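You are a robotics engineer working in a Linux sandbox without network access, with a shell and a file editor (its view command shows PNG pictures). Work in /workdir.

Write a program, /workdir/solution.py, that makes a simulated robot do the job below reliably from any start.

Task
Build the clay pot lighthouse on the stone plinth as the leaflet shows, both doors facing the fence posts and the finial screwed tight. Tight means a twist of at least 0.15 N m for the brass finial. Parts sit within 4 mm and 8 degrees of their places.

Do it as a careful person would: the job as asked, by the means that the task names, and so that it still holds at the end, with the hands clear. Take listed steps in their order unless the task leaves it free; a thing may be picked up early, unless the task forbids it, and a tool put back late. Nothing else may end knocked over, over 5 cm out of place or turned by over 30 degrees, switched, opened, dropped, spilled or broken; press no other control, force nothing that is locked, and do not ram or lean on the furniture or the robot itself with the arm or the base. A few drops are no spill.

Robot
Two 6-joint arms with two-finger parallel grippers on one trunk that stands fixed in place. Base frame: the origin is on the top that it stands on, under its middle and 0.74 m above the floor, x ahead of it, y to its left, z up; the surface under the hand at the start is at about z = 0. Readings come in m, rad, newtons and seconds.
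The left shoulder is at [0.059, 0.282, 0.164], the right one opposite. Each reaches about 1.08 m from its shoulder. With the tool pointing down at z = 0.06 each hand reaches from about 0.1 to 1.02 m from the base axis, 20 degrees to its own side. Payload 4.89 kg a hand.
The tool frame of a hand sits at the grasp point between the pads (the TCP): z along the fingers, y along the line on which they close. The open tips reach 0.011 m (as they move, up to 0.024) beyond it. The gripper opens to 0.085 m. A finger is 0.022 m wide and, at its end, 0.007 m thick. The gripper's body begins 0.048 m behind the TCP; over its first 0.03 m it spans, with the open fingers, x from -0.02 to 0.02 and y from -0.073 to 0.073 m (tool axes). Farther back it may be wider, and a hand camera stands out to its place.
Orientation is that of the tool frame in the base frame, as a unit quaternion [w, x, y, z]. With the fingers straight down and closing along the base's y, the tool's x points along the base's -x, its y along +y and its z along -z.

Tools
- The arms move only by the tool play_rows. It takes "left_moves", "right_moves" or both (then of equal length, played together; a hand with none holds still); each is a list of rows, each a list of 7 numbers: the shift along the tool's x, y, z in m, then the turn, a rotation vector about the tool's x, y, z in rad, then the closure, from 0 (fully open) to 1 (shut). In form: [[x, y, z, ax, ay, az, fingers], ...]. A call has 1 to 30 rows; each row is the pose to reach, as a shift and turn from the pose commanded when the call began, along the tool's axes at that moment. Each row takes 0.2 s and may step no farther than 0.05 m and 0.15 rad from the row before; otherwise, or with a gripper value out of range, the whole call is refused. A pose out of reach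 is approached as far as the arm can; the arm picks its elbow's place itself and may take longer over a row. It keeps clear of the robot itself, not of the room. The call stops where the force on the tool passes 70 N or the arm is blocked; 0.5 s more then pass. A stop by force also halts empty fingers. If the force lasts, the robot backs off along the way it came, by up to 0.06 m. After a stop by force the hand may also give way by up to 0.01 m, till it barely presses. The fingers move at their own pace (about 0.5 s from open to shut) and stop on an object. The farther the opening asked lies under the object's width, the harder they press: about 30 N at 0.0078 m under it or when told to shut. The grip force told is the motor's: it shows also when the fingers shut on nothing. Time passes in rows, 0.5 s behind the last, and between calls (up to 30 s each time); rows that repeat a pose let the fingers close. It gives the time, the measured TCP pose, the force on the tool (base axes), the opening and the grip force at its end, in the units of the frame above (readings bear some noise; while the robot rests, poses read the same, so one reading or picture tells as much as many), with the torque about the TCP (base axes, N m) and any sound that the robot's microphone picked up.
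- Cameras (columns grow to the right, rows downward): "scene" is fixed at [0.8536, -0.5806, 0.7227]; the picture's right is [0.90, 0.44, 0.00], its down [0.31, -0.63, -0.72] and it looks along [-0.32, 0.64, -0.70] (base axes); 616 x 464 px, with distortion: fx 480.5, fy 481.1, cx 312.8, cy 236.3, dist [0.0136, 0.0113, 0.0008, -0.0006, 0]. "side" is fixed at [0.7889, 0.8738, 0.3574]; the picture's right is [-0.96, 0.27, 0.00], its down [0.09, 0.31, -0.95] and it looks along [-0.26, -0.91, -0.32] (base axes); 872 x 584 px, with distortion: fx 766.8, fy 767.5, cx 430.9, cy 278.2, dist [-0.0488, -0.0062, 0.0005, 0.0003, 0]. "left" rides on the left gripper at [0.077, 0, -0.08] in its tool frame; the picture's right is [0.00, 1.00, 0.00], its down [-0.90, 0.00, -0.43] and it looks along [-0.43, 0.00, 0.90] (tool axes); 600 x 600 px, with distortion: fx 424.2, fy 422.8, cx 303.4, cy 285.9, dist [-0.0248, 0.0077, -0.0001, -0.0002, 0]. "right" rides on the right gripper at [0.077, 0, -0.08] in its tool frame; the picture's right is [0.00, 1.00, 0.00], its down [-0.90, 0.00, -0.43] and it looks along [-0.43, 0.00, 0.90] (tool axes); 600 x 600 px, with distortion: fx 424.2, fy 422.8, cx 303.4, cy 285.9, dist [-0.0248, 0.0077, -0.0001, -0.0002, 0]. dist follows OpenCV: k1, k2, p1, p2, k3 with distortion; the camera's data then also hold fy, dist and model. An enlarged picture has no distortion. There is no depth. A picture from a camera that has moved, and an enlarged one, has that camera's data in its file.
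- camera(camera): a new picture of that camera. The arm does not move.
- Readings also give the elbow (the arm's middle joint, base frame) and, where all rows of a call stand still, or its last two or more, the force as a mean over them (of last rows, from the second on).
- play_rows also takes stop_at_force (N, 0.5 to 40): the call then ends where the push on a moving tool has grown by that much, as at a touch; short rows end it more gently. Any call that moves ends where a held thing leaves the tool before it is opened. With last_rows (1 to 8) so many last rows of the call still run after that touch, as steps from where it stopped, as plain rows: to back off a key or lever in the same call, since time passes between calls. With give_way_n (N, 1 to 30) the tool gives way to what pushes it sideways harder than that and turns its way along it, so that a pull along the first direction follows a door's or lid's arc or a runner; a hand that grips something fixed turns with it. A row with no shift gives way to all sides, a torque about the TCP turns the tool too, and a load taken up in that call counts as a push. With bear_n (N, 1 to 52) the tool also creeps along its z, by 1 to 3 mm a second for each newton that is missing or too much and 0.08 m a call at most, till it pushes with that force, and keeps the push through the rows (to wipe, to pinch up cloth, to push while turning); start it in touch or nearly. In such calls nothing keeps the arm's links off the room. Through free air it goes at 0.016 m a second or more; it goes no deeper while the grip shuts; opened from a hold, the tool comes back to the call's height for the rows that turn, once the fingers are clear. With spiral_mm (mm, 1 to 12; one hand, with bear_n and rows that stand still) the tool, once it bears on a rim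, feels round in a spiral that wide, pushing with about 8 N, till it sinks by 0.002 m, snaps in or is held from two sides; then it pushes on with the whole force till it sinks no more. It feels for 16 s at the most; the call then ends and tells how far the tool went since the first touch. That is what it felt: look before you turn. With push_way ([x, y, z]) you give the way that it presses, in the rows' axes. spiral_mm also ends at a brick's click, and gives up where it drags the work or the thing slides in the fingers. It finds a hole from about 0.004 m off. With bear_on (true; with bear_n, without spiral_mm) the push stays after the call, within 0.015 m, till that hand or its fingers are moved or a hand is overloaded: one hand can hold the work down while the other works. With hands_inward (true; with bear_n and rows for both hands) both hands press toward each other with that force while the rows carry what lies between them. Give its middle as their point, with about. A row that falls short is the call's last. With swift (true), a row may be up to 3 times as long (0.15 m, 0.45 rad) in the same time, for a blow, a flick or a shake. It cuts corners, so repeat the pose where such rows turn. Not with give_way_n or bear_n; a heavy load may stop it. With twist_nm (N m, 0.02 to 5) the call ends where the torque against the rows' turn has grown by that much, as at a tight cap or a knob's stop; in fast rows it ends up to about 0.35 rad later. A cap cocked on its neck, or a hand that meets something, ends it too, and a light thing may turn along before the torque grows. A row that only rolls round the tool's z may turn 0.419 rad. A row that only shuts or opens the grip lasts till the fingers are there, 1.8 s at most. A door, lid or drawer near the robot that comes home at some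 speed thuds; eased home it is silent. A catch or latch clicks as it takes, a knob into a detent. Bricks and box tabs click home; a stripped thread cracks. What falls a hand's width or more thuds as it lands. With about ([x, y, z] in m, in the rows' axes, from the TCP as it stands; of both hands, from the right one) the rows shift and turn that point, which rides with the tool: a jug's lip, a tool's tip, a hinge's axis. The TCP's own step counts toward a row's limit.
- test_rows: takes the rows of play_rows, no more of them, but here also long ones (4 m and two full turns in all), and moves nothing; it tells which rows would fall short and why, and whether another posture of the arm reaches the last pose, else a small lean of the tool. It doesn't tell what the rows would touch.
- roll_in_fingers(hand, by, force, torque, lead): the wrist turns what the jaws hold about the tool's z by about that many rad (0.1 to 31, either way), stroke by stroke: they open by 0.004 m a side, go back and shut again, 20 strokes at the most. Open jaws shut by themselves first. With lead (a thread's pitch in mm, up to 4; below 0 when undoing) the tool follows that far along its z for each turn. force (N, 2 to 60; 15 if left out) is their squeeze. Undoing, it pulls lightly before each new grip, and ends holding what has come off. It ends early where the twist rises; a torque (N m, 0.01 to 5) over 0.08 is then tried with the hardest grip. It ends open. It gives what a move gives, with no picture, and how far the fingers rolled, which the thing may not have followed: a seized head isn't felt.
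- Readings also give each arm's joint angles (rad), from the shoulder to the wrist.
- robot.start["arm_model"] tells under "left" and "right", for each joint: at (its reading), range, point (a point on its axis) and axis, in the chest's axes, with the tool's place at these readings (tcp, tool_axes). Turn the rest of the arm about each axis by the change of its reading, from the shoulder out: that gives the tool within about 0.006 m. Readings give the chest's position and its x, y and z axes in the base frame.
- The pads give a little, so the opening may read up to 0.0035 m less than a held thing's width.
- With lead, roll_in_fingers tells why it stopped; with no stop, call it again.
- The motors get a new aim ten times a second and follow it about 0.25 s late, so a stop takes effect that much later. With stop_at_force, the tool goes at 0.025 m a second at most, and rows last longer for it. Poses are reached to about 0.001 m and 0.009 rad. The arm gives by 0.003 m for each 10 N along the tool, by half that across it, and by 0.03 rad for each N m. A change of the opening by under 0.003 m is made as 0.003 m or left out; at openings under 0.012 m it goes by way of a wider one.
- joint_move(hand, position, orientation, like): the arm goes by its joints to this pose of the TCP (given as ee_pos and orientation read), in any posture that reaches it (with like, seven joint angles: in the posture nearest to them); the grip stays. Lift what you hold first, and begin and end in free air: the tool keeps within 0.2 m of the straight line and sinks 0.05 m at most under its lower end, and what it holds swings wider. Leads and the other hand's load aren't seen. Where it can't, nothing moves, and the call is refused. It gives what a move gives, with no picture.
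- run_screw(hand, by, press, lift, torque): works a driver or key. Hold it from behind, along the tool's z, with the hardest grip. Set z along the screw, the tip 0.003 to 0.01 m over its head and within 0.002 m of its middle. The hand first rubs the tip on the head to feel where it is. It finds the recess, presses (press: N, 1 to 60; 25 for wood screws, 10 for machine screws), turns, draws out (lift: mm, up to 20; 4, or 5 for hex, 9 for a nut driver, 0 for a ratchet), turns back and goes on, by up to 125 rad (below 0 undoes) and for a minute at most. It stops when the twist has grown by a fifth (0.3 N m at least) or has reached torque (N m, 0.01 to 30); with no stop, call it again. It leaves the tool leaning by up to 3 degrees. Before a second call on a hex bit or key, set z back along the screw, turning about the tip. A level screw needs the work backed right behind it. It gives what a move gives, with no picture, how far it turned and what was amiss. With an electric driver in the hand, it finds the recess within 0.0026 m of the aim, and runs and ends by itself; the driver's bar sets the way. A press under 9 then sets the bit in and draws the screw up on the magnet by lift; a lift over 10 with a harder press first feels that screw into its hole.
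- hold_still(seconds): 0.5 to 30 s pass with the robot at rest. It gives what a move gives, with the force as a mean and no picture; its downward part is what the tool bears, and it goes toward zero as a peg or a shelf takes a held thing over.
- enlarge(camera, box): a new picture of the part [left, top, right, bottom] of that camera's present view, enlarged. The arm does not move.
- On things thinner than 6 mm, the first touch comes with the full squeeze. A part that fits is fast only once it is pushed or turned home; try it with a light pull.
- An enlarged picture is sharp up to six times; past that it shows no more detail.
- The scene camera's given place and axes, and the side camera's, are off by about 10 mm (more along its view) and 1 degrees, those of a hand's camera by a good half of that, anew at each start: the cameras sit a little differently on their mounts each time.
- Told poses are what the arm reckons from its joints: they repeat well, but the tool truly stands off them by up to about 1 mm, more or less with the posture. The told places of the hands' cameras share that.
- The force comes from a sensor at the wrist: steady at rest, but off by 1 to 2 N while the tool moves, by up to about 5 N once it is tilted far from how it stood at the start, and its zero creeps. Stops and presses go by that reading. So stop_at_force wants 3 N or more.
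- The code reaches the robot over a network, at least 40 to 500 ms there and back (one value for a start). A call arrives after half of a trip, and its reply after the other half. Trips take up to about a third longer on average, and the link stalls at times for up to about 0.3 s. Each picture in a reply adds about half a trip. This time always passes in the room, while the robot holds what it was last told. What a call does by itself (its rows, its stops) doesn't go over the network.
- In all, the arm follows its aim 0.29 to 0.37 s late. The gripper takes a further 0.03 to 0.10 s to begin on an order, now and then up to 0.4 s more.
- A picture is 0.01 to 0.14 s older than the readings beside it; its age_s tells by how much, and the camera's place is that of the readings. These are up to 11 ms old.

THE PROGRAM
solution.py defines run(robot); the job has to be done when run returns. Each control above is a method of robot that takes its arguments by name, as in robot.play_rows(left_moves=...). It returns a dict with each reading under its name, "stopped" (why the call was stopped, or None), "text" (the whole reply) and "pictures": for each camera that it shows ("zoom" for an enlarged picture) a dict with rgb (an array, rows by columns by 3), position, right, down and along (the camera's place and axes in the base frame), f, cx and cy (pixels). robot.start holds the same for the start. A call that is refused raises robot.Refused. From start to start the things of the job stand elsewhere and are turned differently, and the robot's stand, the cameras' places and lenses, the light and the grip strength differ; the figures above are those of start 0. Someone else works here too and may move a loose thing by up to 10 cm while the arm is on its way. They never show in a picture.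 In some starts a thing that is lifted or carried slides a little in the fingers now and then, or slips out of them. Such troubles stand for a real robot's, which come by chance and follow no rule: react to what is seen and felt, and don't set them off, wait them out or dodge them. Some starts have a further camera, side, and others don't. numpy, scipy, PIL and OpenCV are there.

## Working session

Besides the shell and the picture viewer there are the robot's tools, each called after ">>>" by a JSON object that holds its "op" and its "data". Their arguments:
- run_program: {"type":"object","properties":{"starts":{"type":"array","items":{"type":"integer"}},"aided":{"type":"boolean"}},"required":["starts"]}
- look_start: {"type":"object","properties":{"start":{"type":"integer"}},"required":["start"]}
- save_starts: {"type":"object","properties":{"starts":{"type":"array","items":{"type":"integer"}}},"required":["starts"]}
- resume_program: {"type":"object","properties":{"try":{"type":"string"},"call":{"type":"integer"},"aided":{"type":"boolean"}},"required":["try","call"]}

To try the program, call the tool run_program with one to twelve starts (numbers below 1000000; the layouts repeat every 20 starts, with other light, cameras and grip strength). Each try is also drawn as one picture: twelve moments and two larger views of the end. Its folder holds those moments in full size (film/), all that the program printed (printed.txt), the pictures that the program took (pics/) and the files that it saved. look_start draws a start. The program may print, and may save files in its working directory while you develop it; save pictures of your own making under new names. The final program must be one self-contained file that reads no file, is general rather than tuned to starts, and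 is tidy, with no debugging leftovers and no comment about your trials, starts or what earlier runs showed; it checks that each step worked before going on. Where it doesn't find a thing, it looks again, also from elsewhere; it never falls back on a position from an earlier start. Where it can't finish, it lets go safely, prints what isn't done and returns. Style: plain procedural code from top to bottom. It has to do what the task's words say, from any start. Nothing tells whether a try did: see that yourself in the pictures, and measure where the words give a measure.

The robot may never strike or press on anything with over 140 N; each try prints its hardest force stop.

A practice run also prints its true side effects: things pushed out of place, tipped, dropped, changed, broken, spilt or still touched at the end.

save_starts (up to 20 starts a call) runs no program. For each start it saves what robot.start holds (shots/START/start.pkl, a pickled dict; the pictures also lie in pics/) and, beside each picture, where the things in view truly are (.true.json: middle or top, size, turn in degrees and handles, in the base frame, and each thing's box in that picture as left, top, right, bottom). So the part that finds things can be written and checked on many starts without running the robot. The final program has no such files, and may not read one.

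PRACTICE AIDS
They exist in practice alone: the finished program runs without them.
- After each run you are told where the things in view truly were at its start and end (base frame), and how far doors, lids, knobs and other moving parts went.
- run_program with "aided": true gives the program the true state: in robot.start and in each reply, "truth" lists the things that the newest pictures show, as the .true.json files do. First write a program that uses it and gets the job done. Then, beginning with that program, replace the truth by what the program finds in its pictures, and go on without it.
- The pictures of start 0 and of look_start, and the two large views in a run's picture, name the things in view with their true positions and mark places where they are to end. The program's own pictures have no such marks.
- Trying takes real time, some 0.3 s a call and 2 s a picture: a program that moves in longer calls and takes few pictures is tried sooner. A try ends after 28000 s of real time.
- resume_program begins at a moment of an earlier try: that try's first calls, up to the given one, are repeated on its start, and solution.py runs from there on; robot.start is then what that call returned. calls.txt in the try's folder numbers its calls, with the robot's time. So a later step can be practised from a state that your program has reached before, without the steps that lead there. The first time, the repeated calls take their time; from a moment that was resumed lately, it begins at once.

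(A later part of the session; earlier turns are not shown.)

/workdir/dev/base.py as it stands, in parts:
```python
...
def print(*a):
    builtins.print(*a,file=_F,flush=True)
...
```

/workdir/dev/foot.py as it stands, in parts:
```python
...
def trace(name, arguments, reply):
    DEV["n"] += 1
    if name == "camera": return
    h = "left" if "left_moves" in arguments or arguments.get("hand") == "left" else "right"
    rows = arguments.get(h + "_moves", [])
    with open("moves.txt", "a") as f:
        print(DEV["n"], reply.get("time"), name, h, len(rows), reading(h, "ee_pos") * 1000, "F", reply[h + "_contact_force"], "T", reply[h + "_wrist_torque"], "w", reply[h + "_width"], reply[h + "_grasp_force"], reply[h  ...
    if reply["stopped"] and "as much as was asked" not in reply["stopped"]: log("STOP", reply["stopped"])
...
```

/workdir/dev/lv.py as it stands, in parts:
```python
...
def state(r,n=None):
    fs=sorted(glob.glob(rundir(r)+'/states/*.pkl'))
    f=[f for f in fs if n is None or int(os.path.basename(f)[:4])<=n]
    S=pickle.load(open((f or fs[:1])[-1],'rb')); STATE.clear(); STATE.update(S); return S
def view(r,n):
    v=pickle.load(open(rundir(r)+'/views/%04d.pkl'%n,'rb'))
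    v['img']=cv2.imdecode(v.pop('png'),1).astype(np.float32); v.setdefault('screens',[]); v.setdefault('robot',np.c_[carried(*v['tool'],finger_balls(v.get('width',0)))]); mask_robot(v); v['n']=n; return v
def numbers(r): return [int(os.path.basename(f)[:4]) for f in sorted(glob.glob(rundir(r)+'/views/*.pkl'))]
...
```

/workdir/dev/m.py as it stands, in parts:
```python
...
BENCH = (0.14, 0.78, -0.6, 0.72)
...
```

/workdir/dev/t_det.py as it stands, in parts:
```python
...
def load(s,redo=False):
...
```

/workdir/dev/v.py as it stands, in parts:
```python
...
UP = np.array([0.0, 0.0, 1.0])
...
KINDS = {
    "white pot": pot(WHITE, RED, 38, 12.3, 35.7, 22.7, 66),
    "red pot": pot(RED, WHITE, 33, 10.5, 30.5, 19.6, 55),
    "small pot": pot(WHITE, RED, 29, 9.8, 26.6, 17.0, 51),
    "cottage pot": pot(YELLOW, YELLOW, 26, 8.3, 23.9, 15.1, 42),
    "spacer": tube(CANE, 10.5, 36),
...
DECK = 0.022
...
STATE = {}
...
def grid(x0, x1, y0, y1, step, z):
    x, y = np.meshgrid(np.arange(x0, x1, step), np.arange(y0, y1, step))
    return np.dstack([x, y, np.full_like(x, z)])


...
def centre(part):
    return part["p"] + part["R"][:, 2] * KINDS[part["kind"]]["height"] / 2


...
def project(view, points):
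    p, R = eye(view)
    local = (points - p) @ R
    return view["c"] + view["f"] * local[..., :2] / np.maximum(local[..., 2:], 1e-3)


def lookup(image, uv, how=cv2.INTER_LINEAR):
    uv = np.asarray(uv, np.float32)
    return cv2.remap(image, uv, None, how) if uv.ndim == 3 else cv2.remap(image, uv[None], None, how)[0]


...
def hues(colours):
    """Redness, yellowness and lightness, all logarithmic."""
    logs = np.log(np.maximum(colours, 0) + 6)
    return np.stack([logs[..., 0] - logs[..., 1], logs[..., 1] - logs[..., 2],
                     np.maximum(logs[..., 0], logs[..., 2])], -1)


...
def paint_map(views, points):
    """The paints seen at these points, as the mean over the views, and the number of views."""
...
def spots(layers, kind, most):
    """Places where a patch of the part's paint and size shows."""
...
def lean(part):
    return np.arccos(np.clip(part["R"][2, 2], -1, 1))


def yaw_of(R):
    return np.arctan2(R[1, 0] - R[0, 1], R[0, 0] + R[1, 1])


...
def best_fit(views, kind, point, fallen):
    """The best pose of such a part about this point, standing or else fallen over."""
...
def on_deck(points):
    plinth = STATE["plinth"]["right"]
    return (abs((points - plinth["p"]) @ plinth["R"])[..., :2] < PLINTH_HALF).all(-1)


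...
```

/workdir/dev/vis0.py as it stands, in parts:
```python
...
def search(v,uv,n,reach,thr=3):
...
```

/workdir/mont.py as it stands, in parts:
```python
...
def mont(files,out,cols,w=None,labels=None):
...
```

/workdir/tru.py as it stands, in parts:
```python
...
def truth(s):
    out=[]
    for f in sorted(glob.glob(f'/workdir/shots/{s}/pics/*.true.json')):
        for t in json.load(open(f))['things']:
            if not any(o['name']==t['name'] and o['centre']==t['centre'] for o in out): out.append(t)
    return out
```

```bash
cd /workdir && grep -E "found|TROUBLE" runs/025_start79/trace.txt | sed -n 15,24p | cut -c1-150; cat > /tmp/b.py <<'E'
from dev.lv import *
r='025_start79'; state(r,94); ns=numbers(r); views=[view(r,n) for n in ns[:6]+ns[10:16]]
pt=np.array([0.67,-0.259,0.0])
layers=[]
for height in (0.008,0.02,0.035):
    points=grid(*BENCH,0.002,height); points[on_deck(points),2]+=DECK
    layers.append((height,points,paint_map(views,points)[0]))
sp=spots(layers,KINDS['spacer'],60)
print([(i,(p*1000).round()) for i,p in enumerate(sp) if np.hypot(*(p-pt)[:2])<0.04], len(sp))
f=best_fit(views,'spacer',pt,False); print(centre(f)*1000,f['score'],f['views'])
ims=[]
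for v in views[:6]:
    uv=project(v,pt+0.018*UP)
    if 0<uv[0]<600 and 0<uv[1]<600:
        ims.append(img(v).crop((uv[0]-50,uv[1]-50,uv[0]+50,uv[1]+50)).resize((300,300),Image.BICUBIC))
        print(v['n'],uv,hues(lookup(v['img'],uv[None]))-STATE['wood'][v['hand']])
ims.append(img(views[2]).resize((300,300)))
mont(ims,'/tmp/a.png',4,300)
E
python3 /tmp/b.py
```

```text
 203  387.8 TROUBLE no spacer was found
 267  497.4 TROUBLE no spacer was found
 331  612.5 TROUBLE no spacer was found
 394  725.7 found spacer [ 669.7 -259.9   18. ] lean 0.0 score 0.93 True False
 672 1292.5 TROUBLE the post slipped out of the fingers
 685 1319.4 found post [574.6 200.4  30.9] lean 0.0 score 0.87 True False
 751 1441.6 TROUBLE the post isn't on its seat
 789 1507.1 found post [513.4 -27.4  23.2] lean 90.9 score 0.54 False False
 795 1544.2 TROUBLE the post isn't where it was
 827 1597.0 found post [513.5 -27.6  23.2] lean 91.1 score 0.53 False False
[(4, array([ 676., -264.,   35.]))] 60
[ 670.  -260.1   18. ] 0.8585242795108198 4
5 [327.  428.9] [[ 0.1  0.4 -0.3]]
7 [299.5 262.8] [[ 0.1  0.3 -0.2]]
9 [166.5 227.9] [[0.  0.3 0. ]]
11 [219.1 425.5] [[ 0.1  0.3 -0.1]]
13 [101. 415.] [[-0.1 -0.1 -1.2]]
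```

View /tmp/a.png

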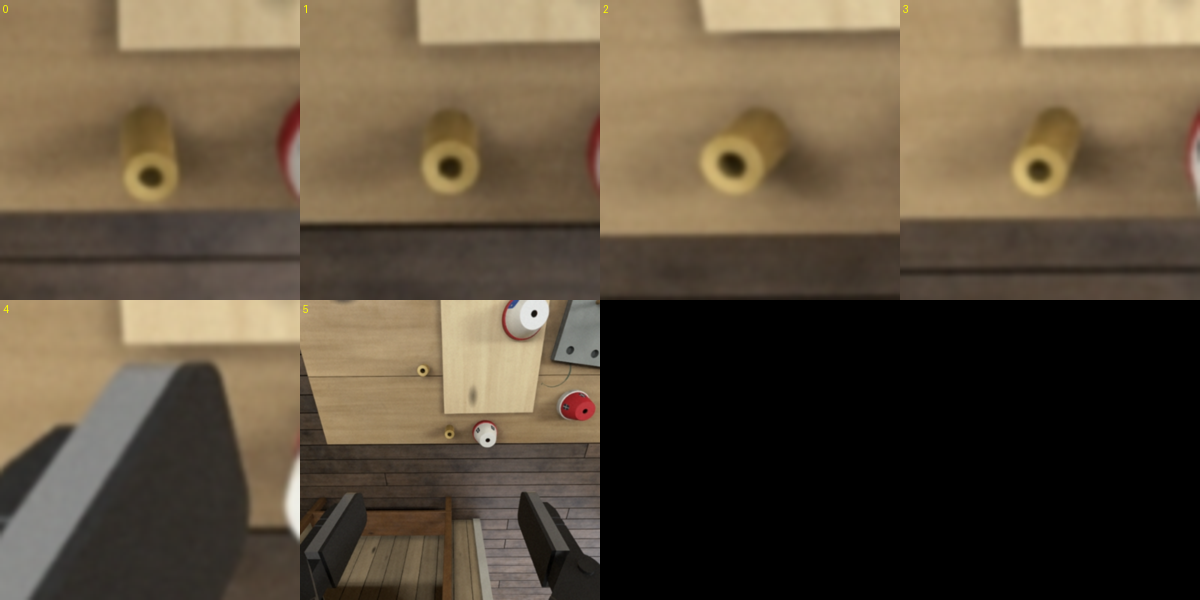

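```bash
cd /workdir && grep -A32 "plan finial" runs/025_start70/trace.txt | grep -v watch | tail -24 | cut -c1-170; echo; grep -A60 "plan finial" runs/025_start74/trace.txt | grep -v watch | head -58| cut -c1-170; echo;  grep -B6 -A6 "fell short" runs/025_start71/trace.txt | grep -v watch | cut -c1-170
```

```text
 334  584.4 confirm finial [-0.1 -0.  -0. ] lean 0.0 score 1.00
 336  587.2 confirm finial [ 0.   0.1 -0. ] lean 0.1 score 0.99
 338  589.9 gripped 23.9 24.0
 342  595.5 held tight [-0.1 -0.2 -0. ] [ 0.1 -0.2  0. ] 0.98 y -0.21
 342  595.5 held loose [-0.3 -0.2  0. ] [ 0.7  1.9 -0. ] 0.98 y -0.16
 343  595.5 track [-0.2 -0.1  0. ] -0.02 0.99
 346  601.4 thread True [ 0.1  0.2 -1.6] [-0.6  0.4  1.4]
 347  603.0 thread True [ 0.1  0.2 -1.6] [-0.6  0.2  0.9]
 349  668.1 screw None 17.802 2.0 0.25
 350  736.3 screw None 12.549 -1.0 0.25
 353  750.9 STOP the twist at the wrist rose to the torque asked for
 353  750.9 screw the twist at the wrist rose to the torque asked for 0.0 1.1 0.21
 358  756.0 track [-0.8  0.7  0. ] 0.17 1.00
 358  756.0 placed finial [-0.2  0.3 -0.6] lean 0.1 score 0.84
 359  756.0 plan cottage pot cost 2.1 right tilt 40 roll 300 yaw 0 [ 566.8 -329.6    0.1] [382.8  25.7  22. ]
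 362  765.8 confirm cottage pot [-0.8  2.   0. ] lean 0.0 score 0.96
 364  767.9 confirm cottage pot [ 0.1 -0.5  0.3] lean 0.1 score 0.87
 366  770.8 confirm cottage pot [ 0.  -0.2  0.7] lean 0.1 score 0.88
 367  772.2 door 1.0 True
 368  774.2 gripped 43.9 46.7
 372  781.1 held tight [ 0.4 -0.3 -0.2] [-0.2 -0.3 -0.1] 0.99 y -0.35
 372  781.1 held loose [ 0.4 -0.3 -0.3] [-0.2 -0.4 -0.2] 0.99 y -0.35
 373  781.1 track [-1.  -0.5  0. ] -0.12 1.00
 376  788.6 thread [0. 0. 0.] [-0.9 -0.1 -5.6] [-0.1  0.  -0.1]

 291  600.6 plan finial cost 2.2 left tilt 0 roll 225 yaw 15 [470.2 319.7   9. ] [453.   32.5 215.9]
 293  607.7 confirm finial [ 0.4  0.9 -0. ] lean 0.0 score 0.77
 295  610.3 confirm finial [ 0.1  0.  -0.1] lean 0.0 score 0.82
 297  613.8 confirm finial [-0.  -0.1 -0.1] lean 0.0 score 0.84
 299  617.4 gripped 23.6 24.0
 303  624.2 held tight [-0.2 -0.1  0. ] [ 0.  -0.5  0. ] 0.82 y -0.04
 303  624.2 held loose [-0.5 -0.   3.2] [ -0.4 -13.4  -0.1] 0.93 y 0.00
 304  624.2 track [0.1 0.4 0. ] 0.00 1.00
 307  632.7 thread True [ 0.3  0.2 -3.8] [-0.3  0.2 -0.5]
 308  634.2 thread False [ 0.1  0.  -4.3] [ 0.2  0.2 -0.5]
 310  712.1 STOP the grip shut on nothing
 310  712.1 screw the grip shut on nothing 15.586 19.7 0.25
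 311  714.7 STOP the jaws are shut, and hold nothing
 312  717.4 STOP the jaws are shut, and hold nothing
 312  717.4 screw the jaws are shut, and hold nothing 0.0 19.7 0.25
 313  720.0 STOP the jaws are shut, and hold nothing
 314  722.6 STOP the jaws are shut, and hold nothing
 314  722.6 screw the jaws are shut, and hold nothing 0.0 19.7 0.25
 315  725.2 STOP the jaws are shut, and hold nothing
 316  727.8 STOP the jaws are shut, and hold nothing
 316  727.8 screw the jaws are shut, and hold nothing 0.0 19.7 0.25
 317  730.4 STOP the jaws are shut, and hold nothing
 318  733.0 STOP the jaws are shut, and hold nothing
 318  733.0 screw the jaws are shut, and hold nothing 0.0 19.7 0.25
 319  735.6 STOP the jaws are shut, and hold nothing
 320  738.2 STOP the jaws are shut, and hold nothing
 320  738.2 screw the jaws are shut, and hold nothing 0.0 19.7 0.25
 321  740.8 STOP the jaws are shut, and hold nothing
 322  743.5 STOP the jaws are shut, and hold nothing
 322  743.5 screw the jaws are shut, and hold nothing 0.0 19.7 0.25
 323  746.0 STOP the jaws are shut, and hold nothing
 324  748.7 STOP the jaws are shut, and hold nothing
 324  748.7 screw the jaws are shut, and hold nothing 0.0 19.7 0.25
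 325  751.3 STOP the jaws are shut, and hold nothing
 325  751.3 TROUBLE the finial doesn't get tight
 332  765.1 track [-0.3  0.7  0. ] 0.12 1.00
 332  765.1 placed finial [-0.6  0.9  0.7] lean 0.4 score 0.79
 333  765.1 plan finial cost 2.7 right tilt 0 roll 105 yaw 0 [452.1  34.6 216.6] [452.7  33.6 215.9]
 335  769.4 confirm finial [0.2 0.3 0. ] lean 0.4 score 0.88
 337  772.1 confirm finial [0.5 0.5 0.1] lean 0.4 score 0.87
 339  775.7 confirm finial [0.2 0.4 0.4] lean 0.4 score 0.80
 341  779.4 gripped 24.0 24.0
 343  842.0 STOP the twist at the wrist rose to the torque asked for
 343  842.0 screw the twist at the wrist rose to the torque asked for 14.783 -2.0 0.25
 348  847.2 track [ 0.4 -0.1  0. ] -0.00 0.95
 348  847.2 placed finial [0.3 0.6 0. ] lean 0.4 score 0.89
 351  853.8 plan cottage pot cost 7.1 right tilt 40 roll 135 yaw -15 [ 253.5 -270.4    0.1] [ 484. -408.    0.]
 354  864.4 confirm cottage pot [0.4 1.3 0. ] lean 0.0 score 1.00
 356  867.0 confirm cottage pot [ 0.1 -0.   0.3] lean 0.1 score 0.97
 358  870.5 confirm cottage pot [ 0.2 -0.1  0.8] lean 0.2 score 0.97
 359  872.6 door 0.0 False
 360  874.8 gripped 43.5 46.7
 365  886.1 held tight [ 0.5  0.4 -0.4] [-0.1 -0.1 -0. ] 0.97 y 0.37
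 365  886.1 held loose [ 0.6  0.4 -0.5] [-0.1 -0.2 -0.1] 0.94 y 0.39
 367  888.9 seat [ 0.2 -0.3 50.5] [0. 0. 0.]
 368  892.2 seat [0.1 0.  9.7] [-0.9  0.3 -0.2]
 369  893.7 seat [-0.3  0.   5. ] [-1.1 -0.2 -0.5]
 370  896.3 seated [ 0.  -0.   2.1] [-0.4  0.   0.4]

 198  419.2 seat [-0.5  0.4 12.6] [-0.3  0.  -0.6]
 199  420.7 seat [-0.4  0.3  7.3] [-0.4 -0.2  6.1]
 200  421.9 seat [-0.3  0.4  7.2] [-1.7 -0.8 13.2]
 202  424.4 seat [-0.4  0.3  7.1] [ 0.4  0.9 18.7]
 203  425.6 seat [-0.5  0.1  7.1] [-0.2  1.  25.8]
 204  426.9 seat [-0.4  0.1  7.1] [-0.3  0.7 32.2]
 205  428.1 TROUBLE the arm fell short
 206  433.1 TROUBLE the arm fell short
 210  437.8 held tight [-0.1  0.3  0.5] [-0.1  0.7 -0.1] 0.39 y 0.30
 210  437.8 held loose [-4.   0.2  2.4] [0.1 3.6 0.2] 0.89 y 0.23
 211  437.8 track [0.5 0.8 0. ] 0.42 0.17
 214  446.9 thread [0. 0. 0.] [ 0.2 -0.4 -5.5] [-0.6  0.3  0.3]
```

```bash
cd /workdir && grep -B22 "205  428.1" runs/025_start71/trace.txt | grep -v watch | cut -c1-150; grep -h "held" runs/02[5]_*/trace.txt runs/019_*/trace.txt | python3 -c "
import sys,re
L=[l for l in sys.stdin if ' held ' in l and ('tight' in l or 'loose' in l)]
for a,b in zip(L[::2],L[1::2]):
    sa=float(a.split(']')[-1].split()[0]); sb=float(b.split(']')[-1].split()[0])
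    if sb>sa+0.06 or sa<0.6: print(a.strip()[12:],' || ',b.strip()[12:])
"; cat > /tmp/a.py <<'E'
from dev.lv import *
r='025_start74'; state(r,304); ims=[]
ns=numbers(r); n=max(x for x in ns if x<=303); print([x for x in ns if 290<x<306])
for n in [x for x in ns if 296<x<306]:
    v=view(r,n)
    if v['hand']=='left': ims.append(img(v).crop((200,230,400,430)).resize((600,600),Image.BICUBIC))
mont(ims,'/tmp/a.png',2,600)
E
python3 /tmp/a.py
```

```text
 178  379.6 track [ 0.2 -0.6  0. ] -0.12 0.98
 178  379.6 placed spacer [ 0.1  0.9 -0.1] lean 0.1 score 0.85
 179  379.6 plan small pot cost 1.9 right tilt 60 roll 345 yaw 0 [ 305.9 -312.2    0.1] [434.9  39.2 118.2]
 181  387.0 confirm small pot [0.1 0.4 0. ] lean 0.0 score 0.82
 183  389.5 confirm small pot [-0.2  0.2  0.2] lean 0.0 score 0.87
 185  393.1 confirm small pot [ 0.3 -0.1  0.6] lean 0.1 score 0.89
 187  397.1 gripped 47.4 48.3
 192  405.9 held tight [ 0.4  0.1 -0. ] [0.1 0.3 0.2] 0.79 y 0.11
 192  405.9 held loose [ 0.9  0.1 -0.4] [0.1 0.6 0.2] 0.79 y 0.15
 193  405.9 track [0.1 0.8 0. ] 0.69 0.25
 196  415.3 thread [0. 0. 0.] [-0.6  0.3 -6.1] [-0.3  0.  -0.1]
 197  415.3 seat [-0.6  0.3 53.3] [-0.3  0.  -0.1]
 198  419.2 seat [-0.5  0.4 12.6] [-0.3  0.  -0.6]
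 199  420.7 seat [-0.4  0.3  7.3] [-0.4 -0.2  6.1]
 200  421.9 seat [-0.3  0.4  7.2] [-1.7 -0.8 13.2]
 202  424.4 seat [-0.4  0.3  7.1] [ 0.4  0.9 18.7]
 203  425.6 seat [-0.5  0.1  7.1] [-0.2  1.  25.8]
 204  426.9 seat [-0.4  0.1  7.1] [-0.3  0.7 32.2]
 205  428.1 TROUBLE the arm fell short
ld tight [-0.1  0.2  0.4] [-0.   0.2  0. ] 0.58 y 0.20  ||  ld loose [-0.3  0.4  3.9] [-0.3  0.   0. ] 0.80 y 0.35
eld tight [ 0.8 -0.1 -0.1] [0.  0.2 0. ] 0.81 y -0.14  ||  eld loose [ 1.5 -0.2 -0.7] [0.  0.6 0. ] 0.91 y -0.20
eld tight [ 0.4  0.  -0. ] [-0.2  0.2 -0.3] 0.89 y 0.00  ||  eld loose [ 1.2  0.  -0.6] [-0.2  0.5 -0.4] 0.97 y -0.01
ld tight [-0.1  0.1 -0.7] [-0.  -1.2 -0. ] 0.71 y 0.05  ||  ld loose [ 5.1 -0.1 -6.2] [-0.   0.5 -0.1] 0.95 y -0.12
eld tight [-0.3  0.1 -0.8] [-0.  -0.9 -0. ] 0.62 y 0.08  ||  eld loose [ 4.7 -0.1 -6.4] [-0.1  0.4 -0.2] 0.96 y -0.11
eld tight [ 0.7 -0.1 -0.2] [-0.2  1.2 -0.2] 0.38 y -0.13  ||  eld loose [ 0.4 -0.   3.5] [-0.2  0.7 -0.2] 0.99 y -0.04
eld tight [-0.  -0.1 -0.1] [0.1 0.  0. ] 0.74 y -0.08  ||  eld loose [ 0.9 -0.1 -1.4] [ 0.4 -0.2  0.1] 0.82 y -0.13
eld tight [-0.6 -0.5 -0.3] [-0.2  0.3 -0.1] 0.58 y -0.45  ||  eld loose [ 0.1 -0.1 -1.2] [-2.4  0.6 -0.8] 0.61 y -0.06
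eld tight [ 0.1 -0.4 -0.2] [ 0.1 -0.2  0.1] 0.71 y -0.37  ||  eld loose [ 1.3 -0.4 -2.1] [ 0.1 -0.   0.2] 0.85 y -0.39
ld tight [-0.1  0.3 -0. ] [-0.   0.2 -0. ] 0.46 y 0.31  ||  ld loose [-7.6  0.2  3.5] [ 0. -1.  0.] 0.80 y 0.19
eld tight [-0.1  0.3  0.5] [-0.1  0.7 -0.1] 0.39 y 0.30  ||  eld loose [-4.   0.2  2.4] [0.1 3.6 0.2] 0.89 y 0.23
eld tight [-0.2 -0.1  0. ] [ 0.  -0.5  0. ] 0.82 y -0.04  ||  eld loose [-0.5 -0.   3.2] [ -0.4 -13.4  -0.1] 0.93 y 0.00
ld tight [0.5 0.2 0.1] [-0.1 -0.2 -0.2] 0.77 y 0.25  ||  ld loose [0.5 0.2 0.1] [-0.2 -0.2 -0.4] 0.85 y 0.27
eld tight [ 0.  -0.  -0.1] [0.2 0.1 0.1] 0.78 y 0.08  ||  eld loose [ 0.5  0.1 -0.7] [-0.1  0.1 -0. ] 0.85 y 0.19
eld tight [-0.1  0.1  0.4] [-0.   0.4 -0.1] 0.48 y 0.09  ||  eld loose [-9.5  0.2  4.5] [ 0.1 -1.2  0.2] 0.84 y 0.23
eld tight [ 0.4  0.5 -0.2] [-0.1  0.4 -0.2] 0.76 y 0.49  ||  eld loose [ 1.4  0.6 -1. ] [-0.1  0.9 -0.2] 0.85 y 0.64
eld tight [0.5 0.1 0.3] [-0.1  0.2 -0.2] 0.86 y 0.15  ||  eld loose [ 1.4  0.1 -0.3] [-0.2  0.6 -0.3] 0.94 y 0.13
eld tight [ 0.6  0.3 -0.2] [-0.1  0.1 -0.2] 0.82 y 0.37  ||  eld loose [ 1.3  0.4 -0.8] [-0.2  0.5 -0.3] 0.88 y 0.39
eld tight [0.4 0.2 0.2] [0.  0.2 0. ] 0.87 y 0.18  ||  eld loose [ 1.4  0.1 -0.5] [-0.1  0.6 -0.2] 0.96 y 0.14
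ld tight [-0.4  0.2 -0.6] [ 0.  -1.4  0. ] 0.80 y 0.16  ||  ld loose [-0.2  0.2 -1.2] [ 0.  -2.5  0. ] 0.93 y 0.19
eld tight [-0.5  0.1  0.3] [-0.   0.5 -0.1] 0.50 y 0.06  ||  eld loose [-6.4  0.3  3.8] [ 0.1 -1.3  0.1] 0.85 y 0.28
eld tight [0.8 0.2 0.3] [ 0.1 -0.2  0. ] 0.63 y 0.19  ||  eld loose [0.6 0.3 0.6] [0.2 0.1 0. ] 0.71 y 0.22
ld tight [-0.5  0.  -0.1] [ 0.1 -0.3  0.1] 0.41 y -0.03  ||  ld loose [-12.7  -0.3   4.8] [-0.4 -2.7 -0.8] 0.55 y -0.38
eld tight [-0.   0.  -0.2] [-0.   0.3 -0. ] 0.69 y 0.01  ||  eld loose [ 1.   0.  -1.4] [0.1 0.  0. ] 0.78 y -0.00
eld tight [-1.4 -0.  -0.5] [ 0.  -0.6  0. ] 0.78 y 0.01  ||  eld loose [-2.3 -0.  -0.1] [ 0.  -2.4  0. ] 0.97 y -0.02
eld tight [-0.2  0.2  0.3] [ 0.  -0.2 -0.1] 0.78 y 0.25  ||  eld loose [-0.8  0.3  1.1] [ 0.1 -1.8 -0.1] 0.85 y 0.29
eld tight [-0.  -0.2 -0.1] [-0.1 -0.  -0. ] 0.60 y -0.16  ||  eld loose [ 1.9  0.2 -2.7] [-1.3  0.1 -0.5] 0.73 y 0.24
ld tight [-0.3  0.1  0.4] [0.  0.4 0.1] 0.55 y 0.10  ||  ld loose [-4.3  0.2  2.1] [-0.  -0.2 -0. ] 0.74 y 0.26
[291, 293, 295, 297, 301, 303, 304]
```

View /tmp/a.png

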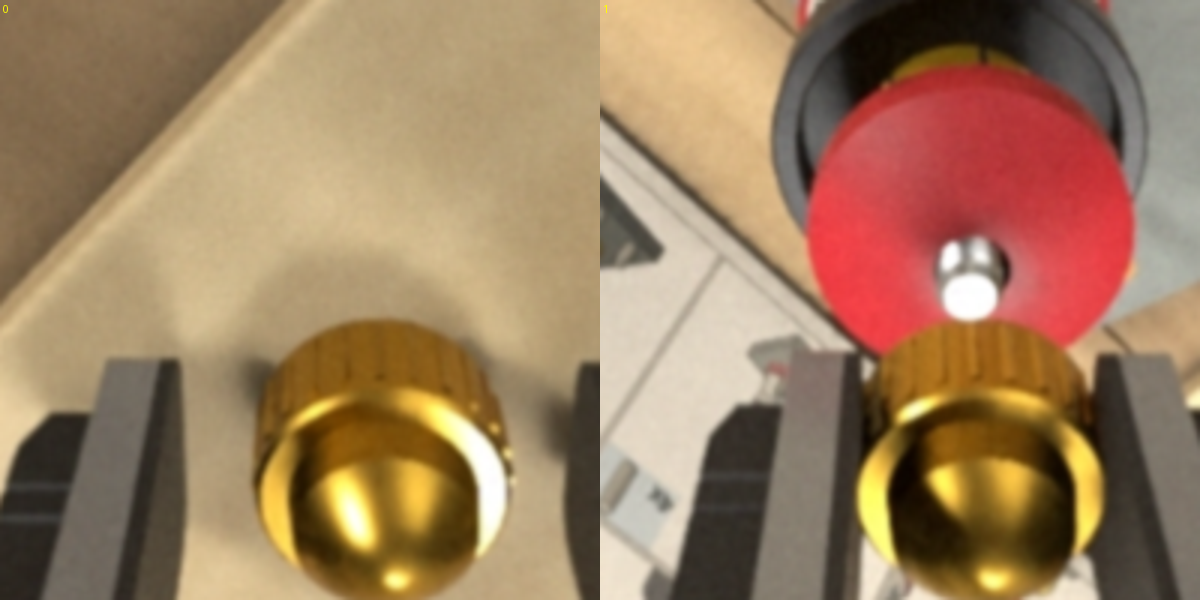

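```bash
cd /workdir && cat > /tmp/h.py <<'E'
import glob,re,sys
for f in sorted(glob.glob('runs/025_*/trace.txt')+glob.glob('runs/019_*/trace.txt')+glob.glob('runs/018_*/trace.txt')):
    L=open(f).read().split('\n'); plan=''
    for i,l in enumerate(L):
        if ' plan ' in l: plan=l
        if ' held tight' in l:
            b=L[i+1]
            sa=float(l.split(']')[-1].split()[0]); sb=float(b.split(']')[-1].split()[0])
            if sb>max(sa+0.1,0.55):
                nxt=[x for x in L[i:i+40] if ' seated ' in x or 'TROUBLE' in x or 'screw' in x][:1]
                print(f[5:16],l[:4],re.search(r'plan (.*) cost',plan)[1],re.search(r'tilt \S+',plan)[0],sa,b[23:],'|',nxt[0][12:60] if nxt else '')
E
python3 /tmp/h.py
```

```text
019_start34   86 spacer tilt 60 0.8 [-0.2  0.2 -1.2] [ 0.  -2.5  0. ] 0.93 y 0.19 | seated [-0.7  0.2 -1.8] [ 0.6 -0.5  1.1]
019_start34  114 red pot tilt 68 0.5 [-6.4  0.3  3.8] [ 0.1 -1.3  0.1] 0.85 y 0.28 | seated [-0.3  0.2  0.6] [0.7 0.  1.4]
019_start47  108 spacer tilt 60 0.78 [-2.3 -0.  -0.1] [ 0.  -2.4  0. ] 0.97 y -0.02 | seated [-0.8 -0.3 -2.6] [-0.7  0.1  3.6]
019_start48  388 post tilt 20 0.6 [ 1.9  0.2 -2.7] [-1.3  0.1 -0.5] 0.73 y 0.24 | seated [-0.4  0.4  3.8] [-0.1 -0.6  0.9]
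019_start59   80 white pot tilt 68 0.55 [-4.3  0.2  2.1] [-0.  -0.2 -0. ] 0.74 y 0.26 | seated [-0.5  0.8  0.1] [-0.4 -0.2  1.6]
025_start60   61 white pot tilt 0 0.58 [-0.3  0.4  3.9] [-0.3  0.   0. ] 0.80 y 0.35 | seated [-0.2  0.4 -0.2] [ 0.1 -0.5  1.5]
025_start64   95 spacer tilt 65 0.71 [ 5.1 -0.1 -6.2] [-0.   0.5 -0.1] 0.95 y -0.12 | seated [ 0.6  0.1 -1.1] [ 0.3 -0.3  1. ]
025_start64  151 spacer tilt 65 0.62 [ 4.7 -0.1 -6.4] [-0.1  0.4 -0.2] 0.96 y -0.11 | seated [-0.2  0.6 -0.8] [ 0.  -0.3  0.6]
025_start64  320 cottage pot tilt 40 0.38 [ 0.4 -0.   3.5] [-0.2  0.7 -0.2] 0.99 y -0.04 | seated [-0.2 -0.2  1.9] [-0.2  0.1  0.9]
025_start70  535 post tilt 60 0.71 [ 1.3 -0.4 -2.1] [ 0.1 -0.   0.2] 0.85 y -0.39 | seated [0.3 0.2 1.9] [ 0.5 -0.3  1.2]
025_start71   79 white pot tilt 68 0.46 [-7.6  0.2  3.5] [ 0. -1.  0.] 0.80 y 0.19 | seated [ 0.6  0.  -0.3] [-0.3  0.1  1.2]
025_start71  210 small pot tilt 60 0.39 [-4.   0.2  2.4] [0.1 3.6 0.2] 0.89 y 0.23 | seated [-0.3  0.   3.2] [-0.4  0.3  1.9]
025_start74  303 finial tilt 0 0.82 [-0.5 -0.   3.2] [ -0.4 -13.4  -0.1] 0.93 y 0.00 | screw the grip shut on nothing 15.586 19.7 0.25
025_start79  131 white pot tilt 68 0.48 [-9.5  0.2  4.5] [ 0.1 -1.2  0.2] 0.84 y 0.23 | seated [ 0.1 -0.1  0.7] [0.6 0.2 1.3]
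```

```bash
cd /workdir && sed -n '/plan spacer/,/placed spacer/p' runs/025_start64/trace.txt | grep -v watch | cut -c1-140 | head -40; cat > /tmp/a.py <<'E'
from dev.lv import *
ims=[]
for r,hand,lo,hi in (('025_start64','right',86,96),('023_start44','left',390,399)):
    state(r,hi); ns=[x for x in numbers(r) if lo<x<hi]
    vs=[v for v in (view(r,n) for n in ns) if v['hand']==hand][-2:]
    for v in vs: print(v['n']); ims.append(img(v).crop((160,170,440,450)).resize((560,560),Image.BICUBIC))
mont(ims,'/tmp/a.png',2,560)
E
python3 /tmp/a.py
```

```text
  83  202.2 plan spacer cost 3.1 right tilt 65 roll 300 yaw 30 [ 395.7 -302.1    0. ] [443.8  22.4  88. ]
  85  210.0 confirm spacer [ 0.1  0.6 -0. ] lean 0.0 score 0.53
  87  212.0 confirm spacer [-2.2  4.2  0.1] lean 0.0 score 0.66
  89  215.1 confirm spacer [ 0.3 -0.4  0.5] lean 0.1 score 0.65
  91  217.9 gripped 20.5 21.0
  95  224.3 held tight [-0.1  0.1 -0.7] [-0.  -1.2 -0. ] 0.71 y 0.05
  95  224.3 held loose [ 5.1 -0.1 -6.2] [-0.   0.5 -0.1] 0.95 y -0.12
  96  224.3 track [-0.2  0.3  0. ] 0.00 0.15
  99  230.5 thread [0. 0. 0.] [ 0.6 -0.1 -5.7] [-1.1  0.7  0. ]
 100  230.5 seat [  0.6  -0.1 130.3] [-1.1  0.7  0. ]
 102  235.0 seat [ 0.5 -0.3 90.7] [-0.1 -0.3  0.4]
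 103  238.0 seat [ 0.3 -0.3 50.3] [ 0.1  0.6 -0.1]
 104  241.1 seat [ 0.6  0.  10.2] [-0.3 -0.3  0. ]
 105  242.3 seat [0.3 0.1 5. ] [ 0.  -1.1  0.4]
 106  245.6 seated [ 0.6  0.1 -1.1] [ 0.3 -0.3  1. ]
 111  250.1 track [-0.1 -0.   0. ] -0.03 0.99
 111  250.1 placed spacer [ 0.2 -0.  -0.5] lean 0.5 score 0.89
 139  294.6 plan spacer cost 4.5 right tilt 65 roll 330 yaw 0 [ 381.5 -155.1    0.1] [443.8  22.3 128.6]
 141  299.9 confirm spacer [-4.2  1.4  0. ] lean 0.0 score 0.85
 143  302.0 confirm spacer [-0.   0.2  0.3] lean 0.1 score 0.87
 145  305.0 confirm spacer [ 1.2 -0.6  0.5] lean 0.2 score 0.66
 147  307.8 gripped 20.5 21.0
 151  314.0 held tight [-0.3  0.1 -0.8] [-0.  -0.9 -0. ] 0.62 y 0.08
 151  314.0 held loose [ 4.7 -0.1 -6.4] [-0.1  0.4 -0.2] 0.96 y -0.11
 152  314.0 track [-1.2 -0.2  0. ] -1.20 0.05
 155  320.2 thread [0. 0. 0.] [-0.2  0.3 -6.1] [-0.4 -0.9  0. ]
 156  320.2 seat [-0.2  0.3 89.3] [-0.4 -0.9  0. ]
 157  323.6 seat [-0.2  0.5 49.8] [ 0.2  0.5 -0.1]
 158  326.7 seat [-0.4  0.5  9.5] [ 0.3 -0.3 -0.1]
 159  327.9 seat [-0.4  0.4  5. ] [ 0.1 -0.2 -0.4]
 160  331.1 seated [-0.2  0.6 -0.8] [ 0.  -0.3  0.6]
 165  335.7 track [0. 0. 0.] 0.05 0.98
 165  335.7 placed spacer [0.  0.2 0.3] lean 0.3 score 0.89
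89
95
391
398
```

View /tmp/a.png

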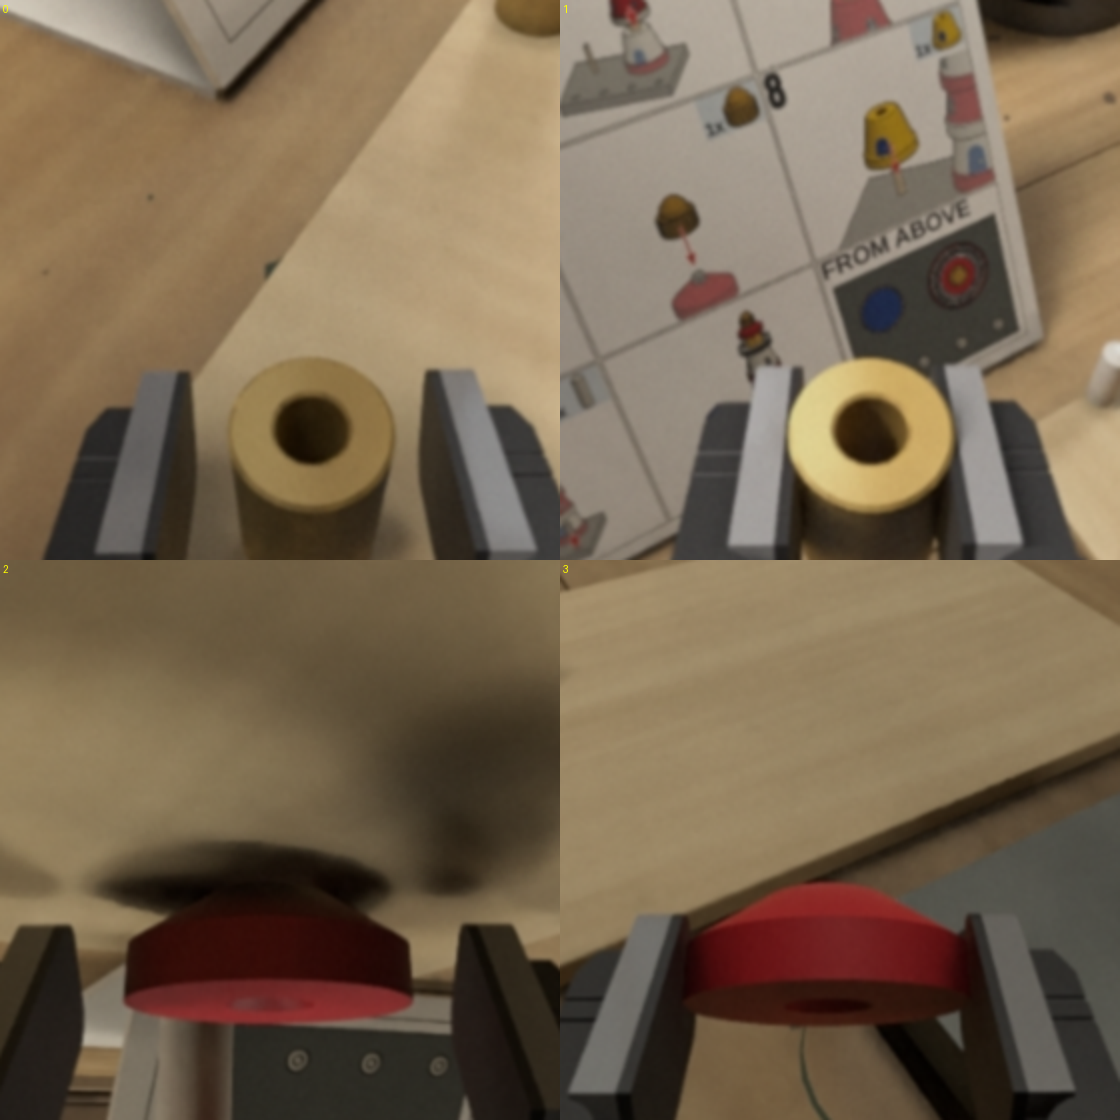

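```bash
cd /workdir && cat tru.py | head -30; ls shots | tr '\n' ' '; ls shots/4 shots/4/pics; python3 -c "
import json,glob
d=json.load(open(glob.glob('shots/4/pics/*scene*.true.json')[0])); print(json.dumps(d)[:1500])"; grep -h " seat " runs/02[5]_*/trace.txt runs/01[89]_*/trace.txt | awk -F'[][]' '{split($4,a," "); if (a[3]>5) print}' | cut -c1-80
```

```text
import json,glob,os
def truth(s):
    out=[]
    for f in sorted(glob.glob(f'/workdir/shots/{s}/pics/*.true.json')):
        for t in json.load(open(f))['things']:
            if not any(o['name']==t['name'] and o['centre']==t['centre'] for o in out): out.append(t)
    return out
0 1 10 11 12 13 14 15 16 17 18 19 2 3 4 5 6 7 8 9 shots/4:
pics
start.pkl

shots/4/pics:
000_left.json
000_left.png
000_left.true.json
000_right.json
000_right.png
000_right.true.json
000_scene.json
000_scene.png
000_scene.true.json
000_side.json
000_side.png
000_side.true.json
{"time_s": 0.0, "things": [{"name": "stone plinth", "centre": [0.47, -0.017, 0.112], "size": [0.2, 0.15, 0.224], "yaw": 91.0, "tilt": 0, "foot_top_z": [0.0, 0.224], "box": [294, 172, 401, 262]}, {"name": "white tower pot", "centre": [0.446, -0.426, 0.033], "size": [0.076, 0.076, 0.066], "yaw": 178.0, "tilt": 0, "foot_top_z": [0.0, 0.066], "box": [243, 139, 270, 170]}, {"name": "cane spacer", "centre": [0.382, -0.156, 0.027], "size": [0.021, 0.021, 0.036], "yaw": 52.0, "tilt": 0, "foot_top_z": [0.009, 0.045], "box": [332, 176, 341, 192]}, {"name": "red tower pot", "centre": [0.564, -0.327, 0.037], "size": [0.066, 0.066, 0.055], "yaw": 44.0, "tilt": 0, "foot_top_z": [0.009, 0.064], "box": [227, 165, 252, 194]}, {"name": "cane spacer", "centre": [0.396, -0.301, 0.027], "size": [0.021, 0.021, 0.036], "yaw": -22.0, "tilt": 0, "foot_top_z": [0.009, 0.045], "box": [293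, 158, 301, 173]}, {"name": "small tower pot", "centre": [0.648, -0.135, 0.03], "size": [0.058, 0.058, 0.051], "yaw": -33.0, "tilt": 10, "foot_top_z": [-0.001, 0.061], "box": [240, 211, 265, 241]}, {"name": "gallery saucer", "centre": [0.64, 0.426, 0.007], "size": [0.055, 0.055, 0.014], "yaw": 56.0, "tilt": 0, "foot_top_z": [0.0, 0.014], "box": [434, 373, 472, 408]}, {"name": "lantern bead", "centre": [0.48, 0.255, 0.022], "size": [0.028, 0.028, 0.026], "yaw": 90.0, "tilt": 0, "foot_top_z": [0.009, 0.035], "box": [428, 274, 445, 294]}, {"name": "lantern roof", "centre": [0.453, 0.178, 0.017], "size": [0.042, 0.042, 0.0
 199  420.7 seat [-0.4  0.3  7.3] [-0.4 -0.2  6.1]
 200  421.9 seat [-0.3  0.4  7.2] [-1.7 -0.8 13.2]
 202  424.4 seat [-0.4  0.3  7.1] [ 0.4  0.9 18.7]
 203  425.6 seat [-0.5  0.1  7.1] [-0.2  1.  25.8]
 204  426.9 seat [-0.4  0.1  7.1] [-0.3  0.7 32.2]
```

```bash
cd /workdir && cat > /tmp/lev.py <<'E'
from dev.lv import *
from tru import truth
NAME={'white pot':'white tower pot','red pot':'red tower pot','small pot':'small tower pot','spacer':'cane spacer','saucer':'gallery saucer','bead':'lantern bead','finial':'brass finial','post':'fence post'}
for r in sorted(glob.glob('runs/01[789]_*')+glob.glob('runs/025_*')):
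    r=r[5:]; L=int(r.split('start')[1])%20; state(r,0); T=truth(L)
    tb=[t for t in T if 'board' in t['name']]
    out=[]
    for b in STATE['boards']:
        t=min(tb,key=lambda t:np.linalg.norm(np.array(t['centre'][:2])-b['p'][:2]))
        out.append('%s %.0f s%.2f'%(((b['p'][:2]-t['centre'][:2])*1000).round(),np.degrees(yaw_of(b['R']))-(t['yaw']-90),b['score']))
    for p in STATE['loose']:
        ts=[t for t in T if t['name']==NAME.get(p['kind'],p['kind'])]
        if not ts: continue
        t=min(ts,key=lambda t:np.linalg.norm(np.array(t['centre'])-centre(p)))
        d=(centre(p)-t['centre'])*1000
        if np.linalg.norm(d)>3.5 and np.linalg.norm(d)<30: out.append('!! %s %s lean %.0f/%.0f score %.2f'%(p['kind'],d.round(),np.degrees(lean(p)),t['tilt'],p['score']))
    print(r,out)
E
python3 /tmp/lev.py
```

```text
Traceback (most recent call last):
  File "/tmp/lev.py", line 9, in <module>
    t=min(tb,key=lambda t:np.linalg.norm(np.array(t['centre'][:2])-b['p'][:2]))
ValueError: min() iterable argument is empty
```

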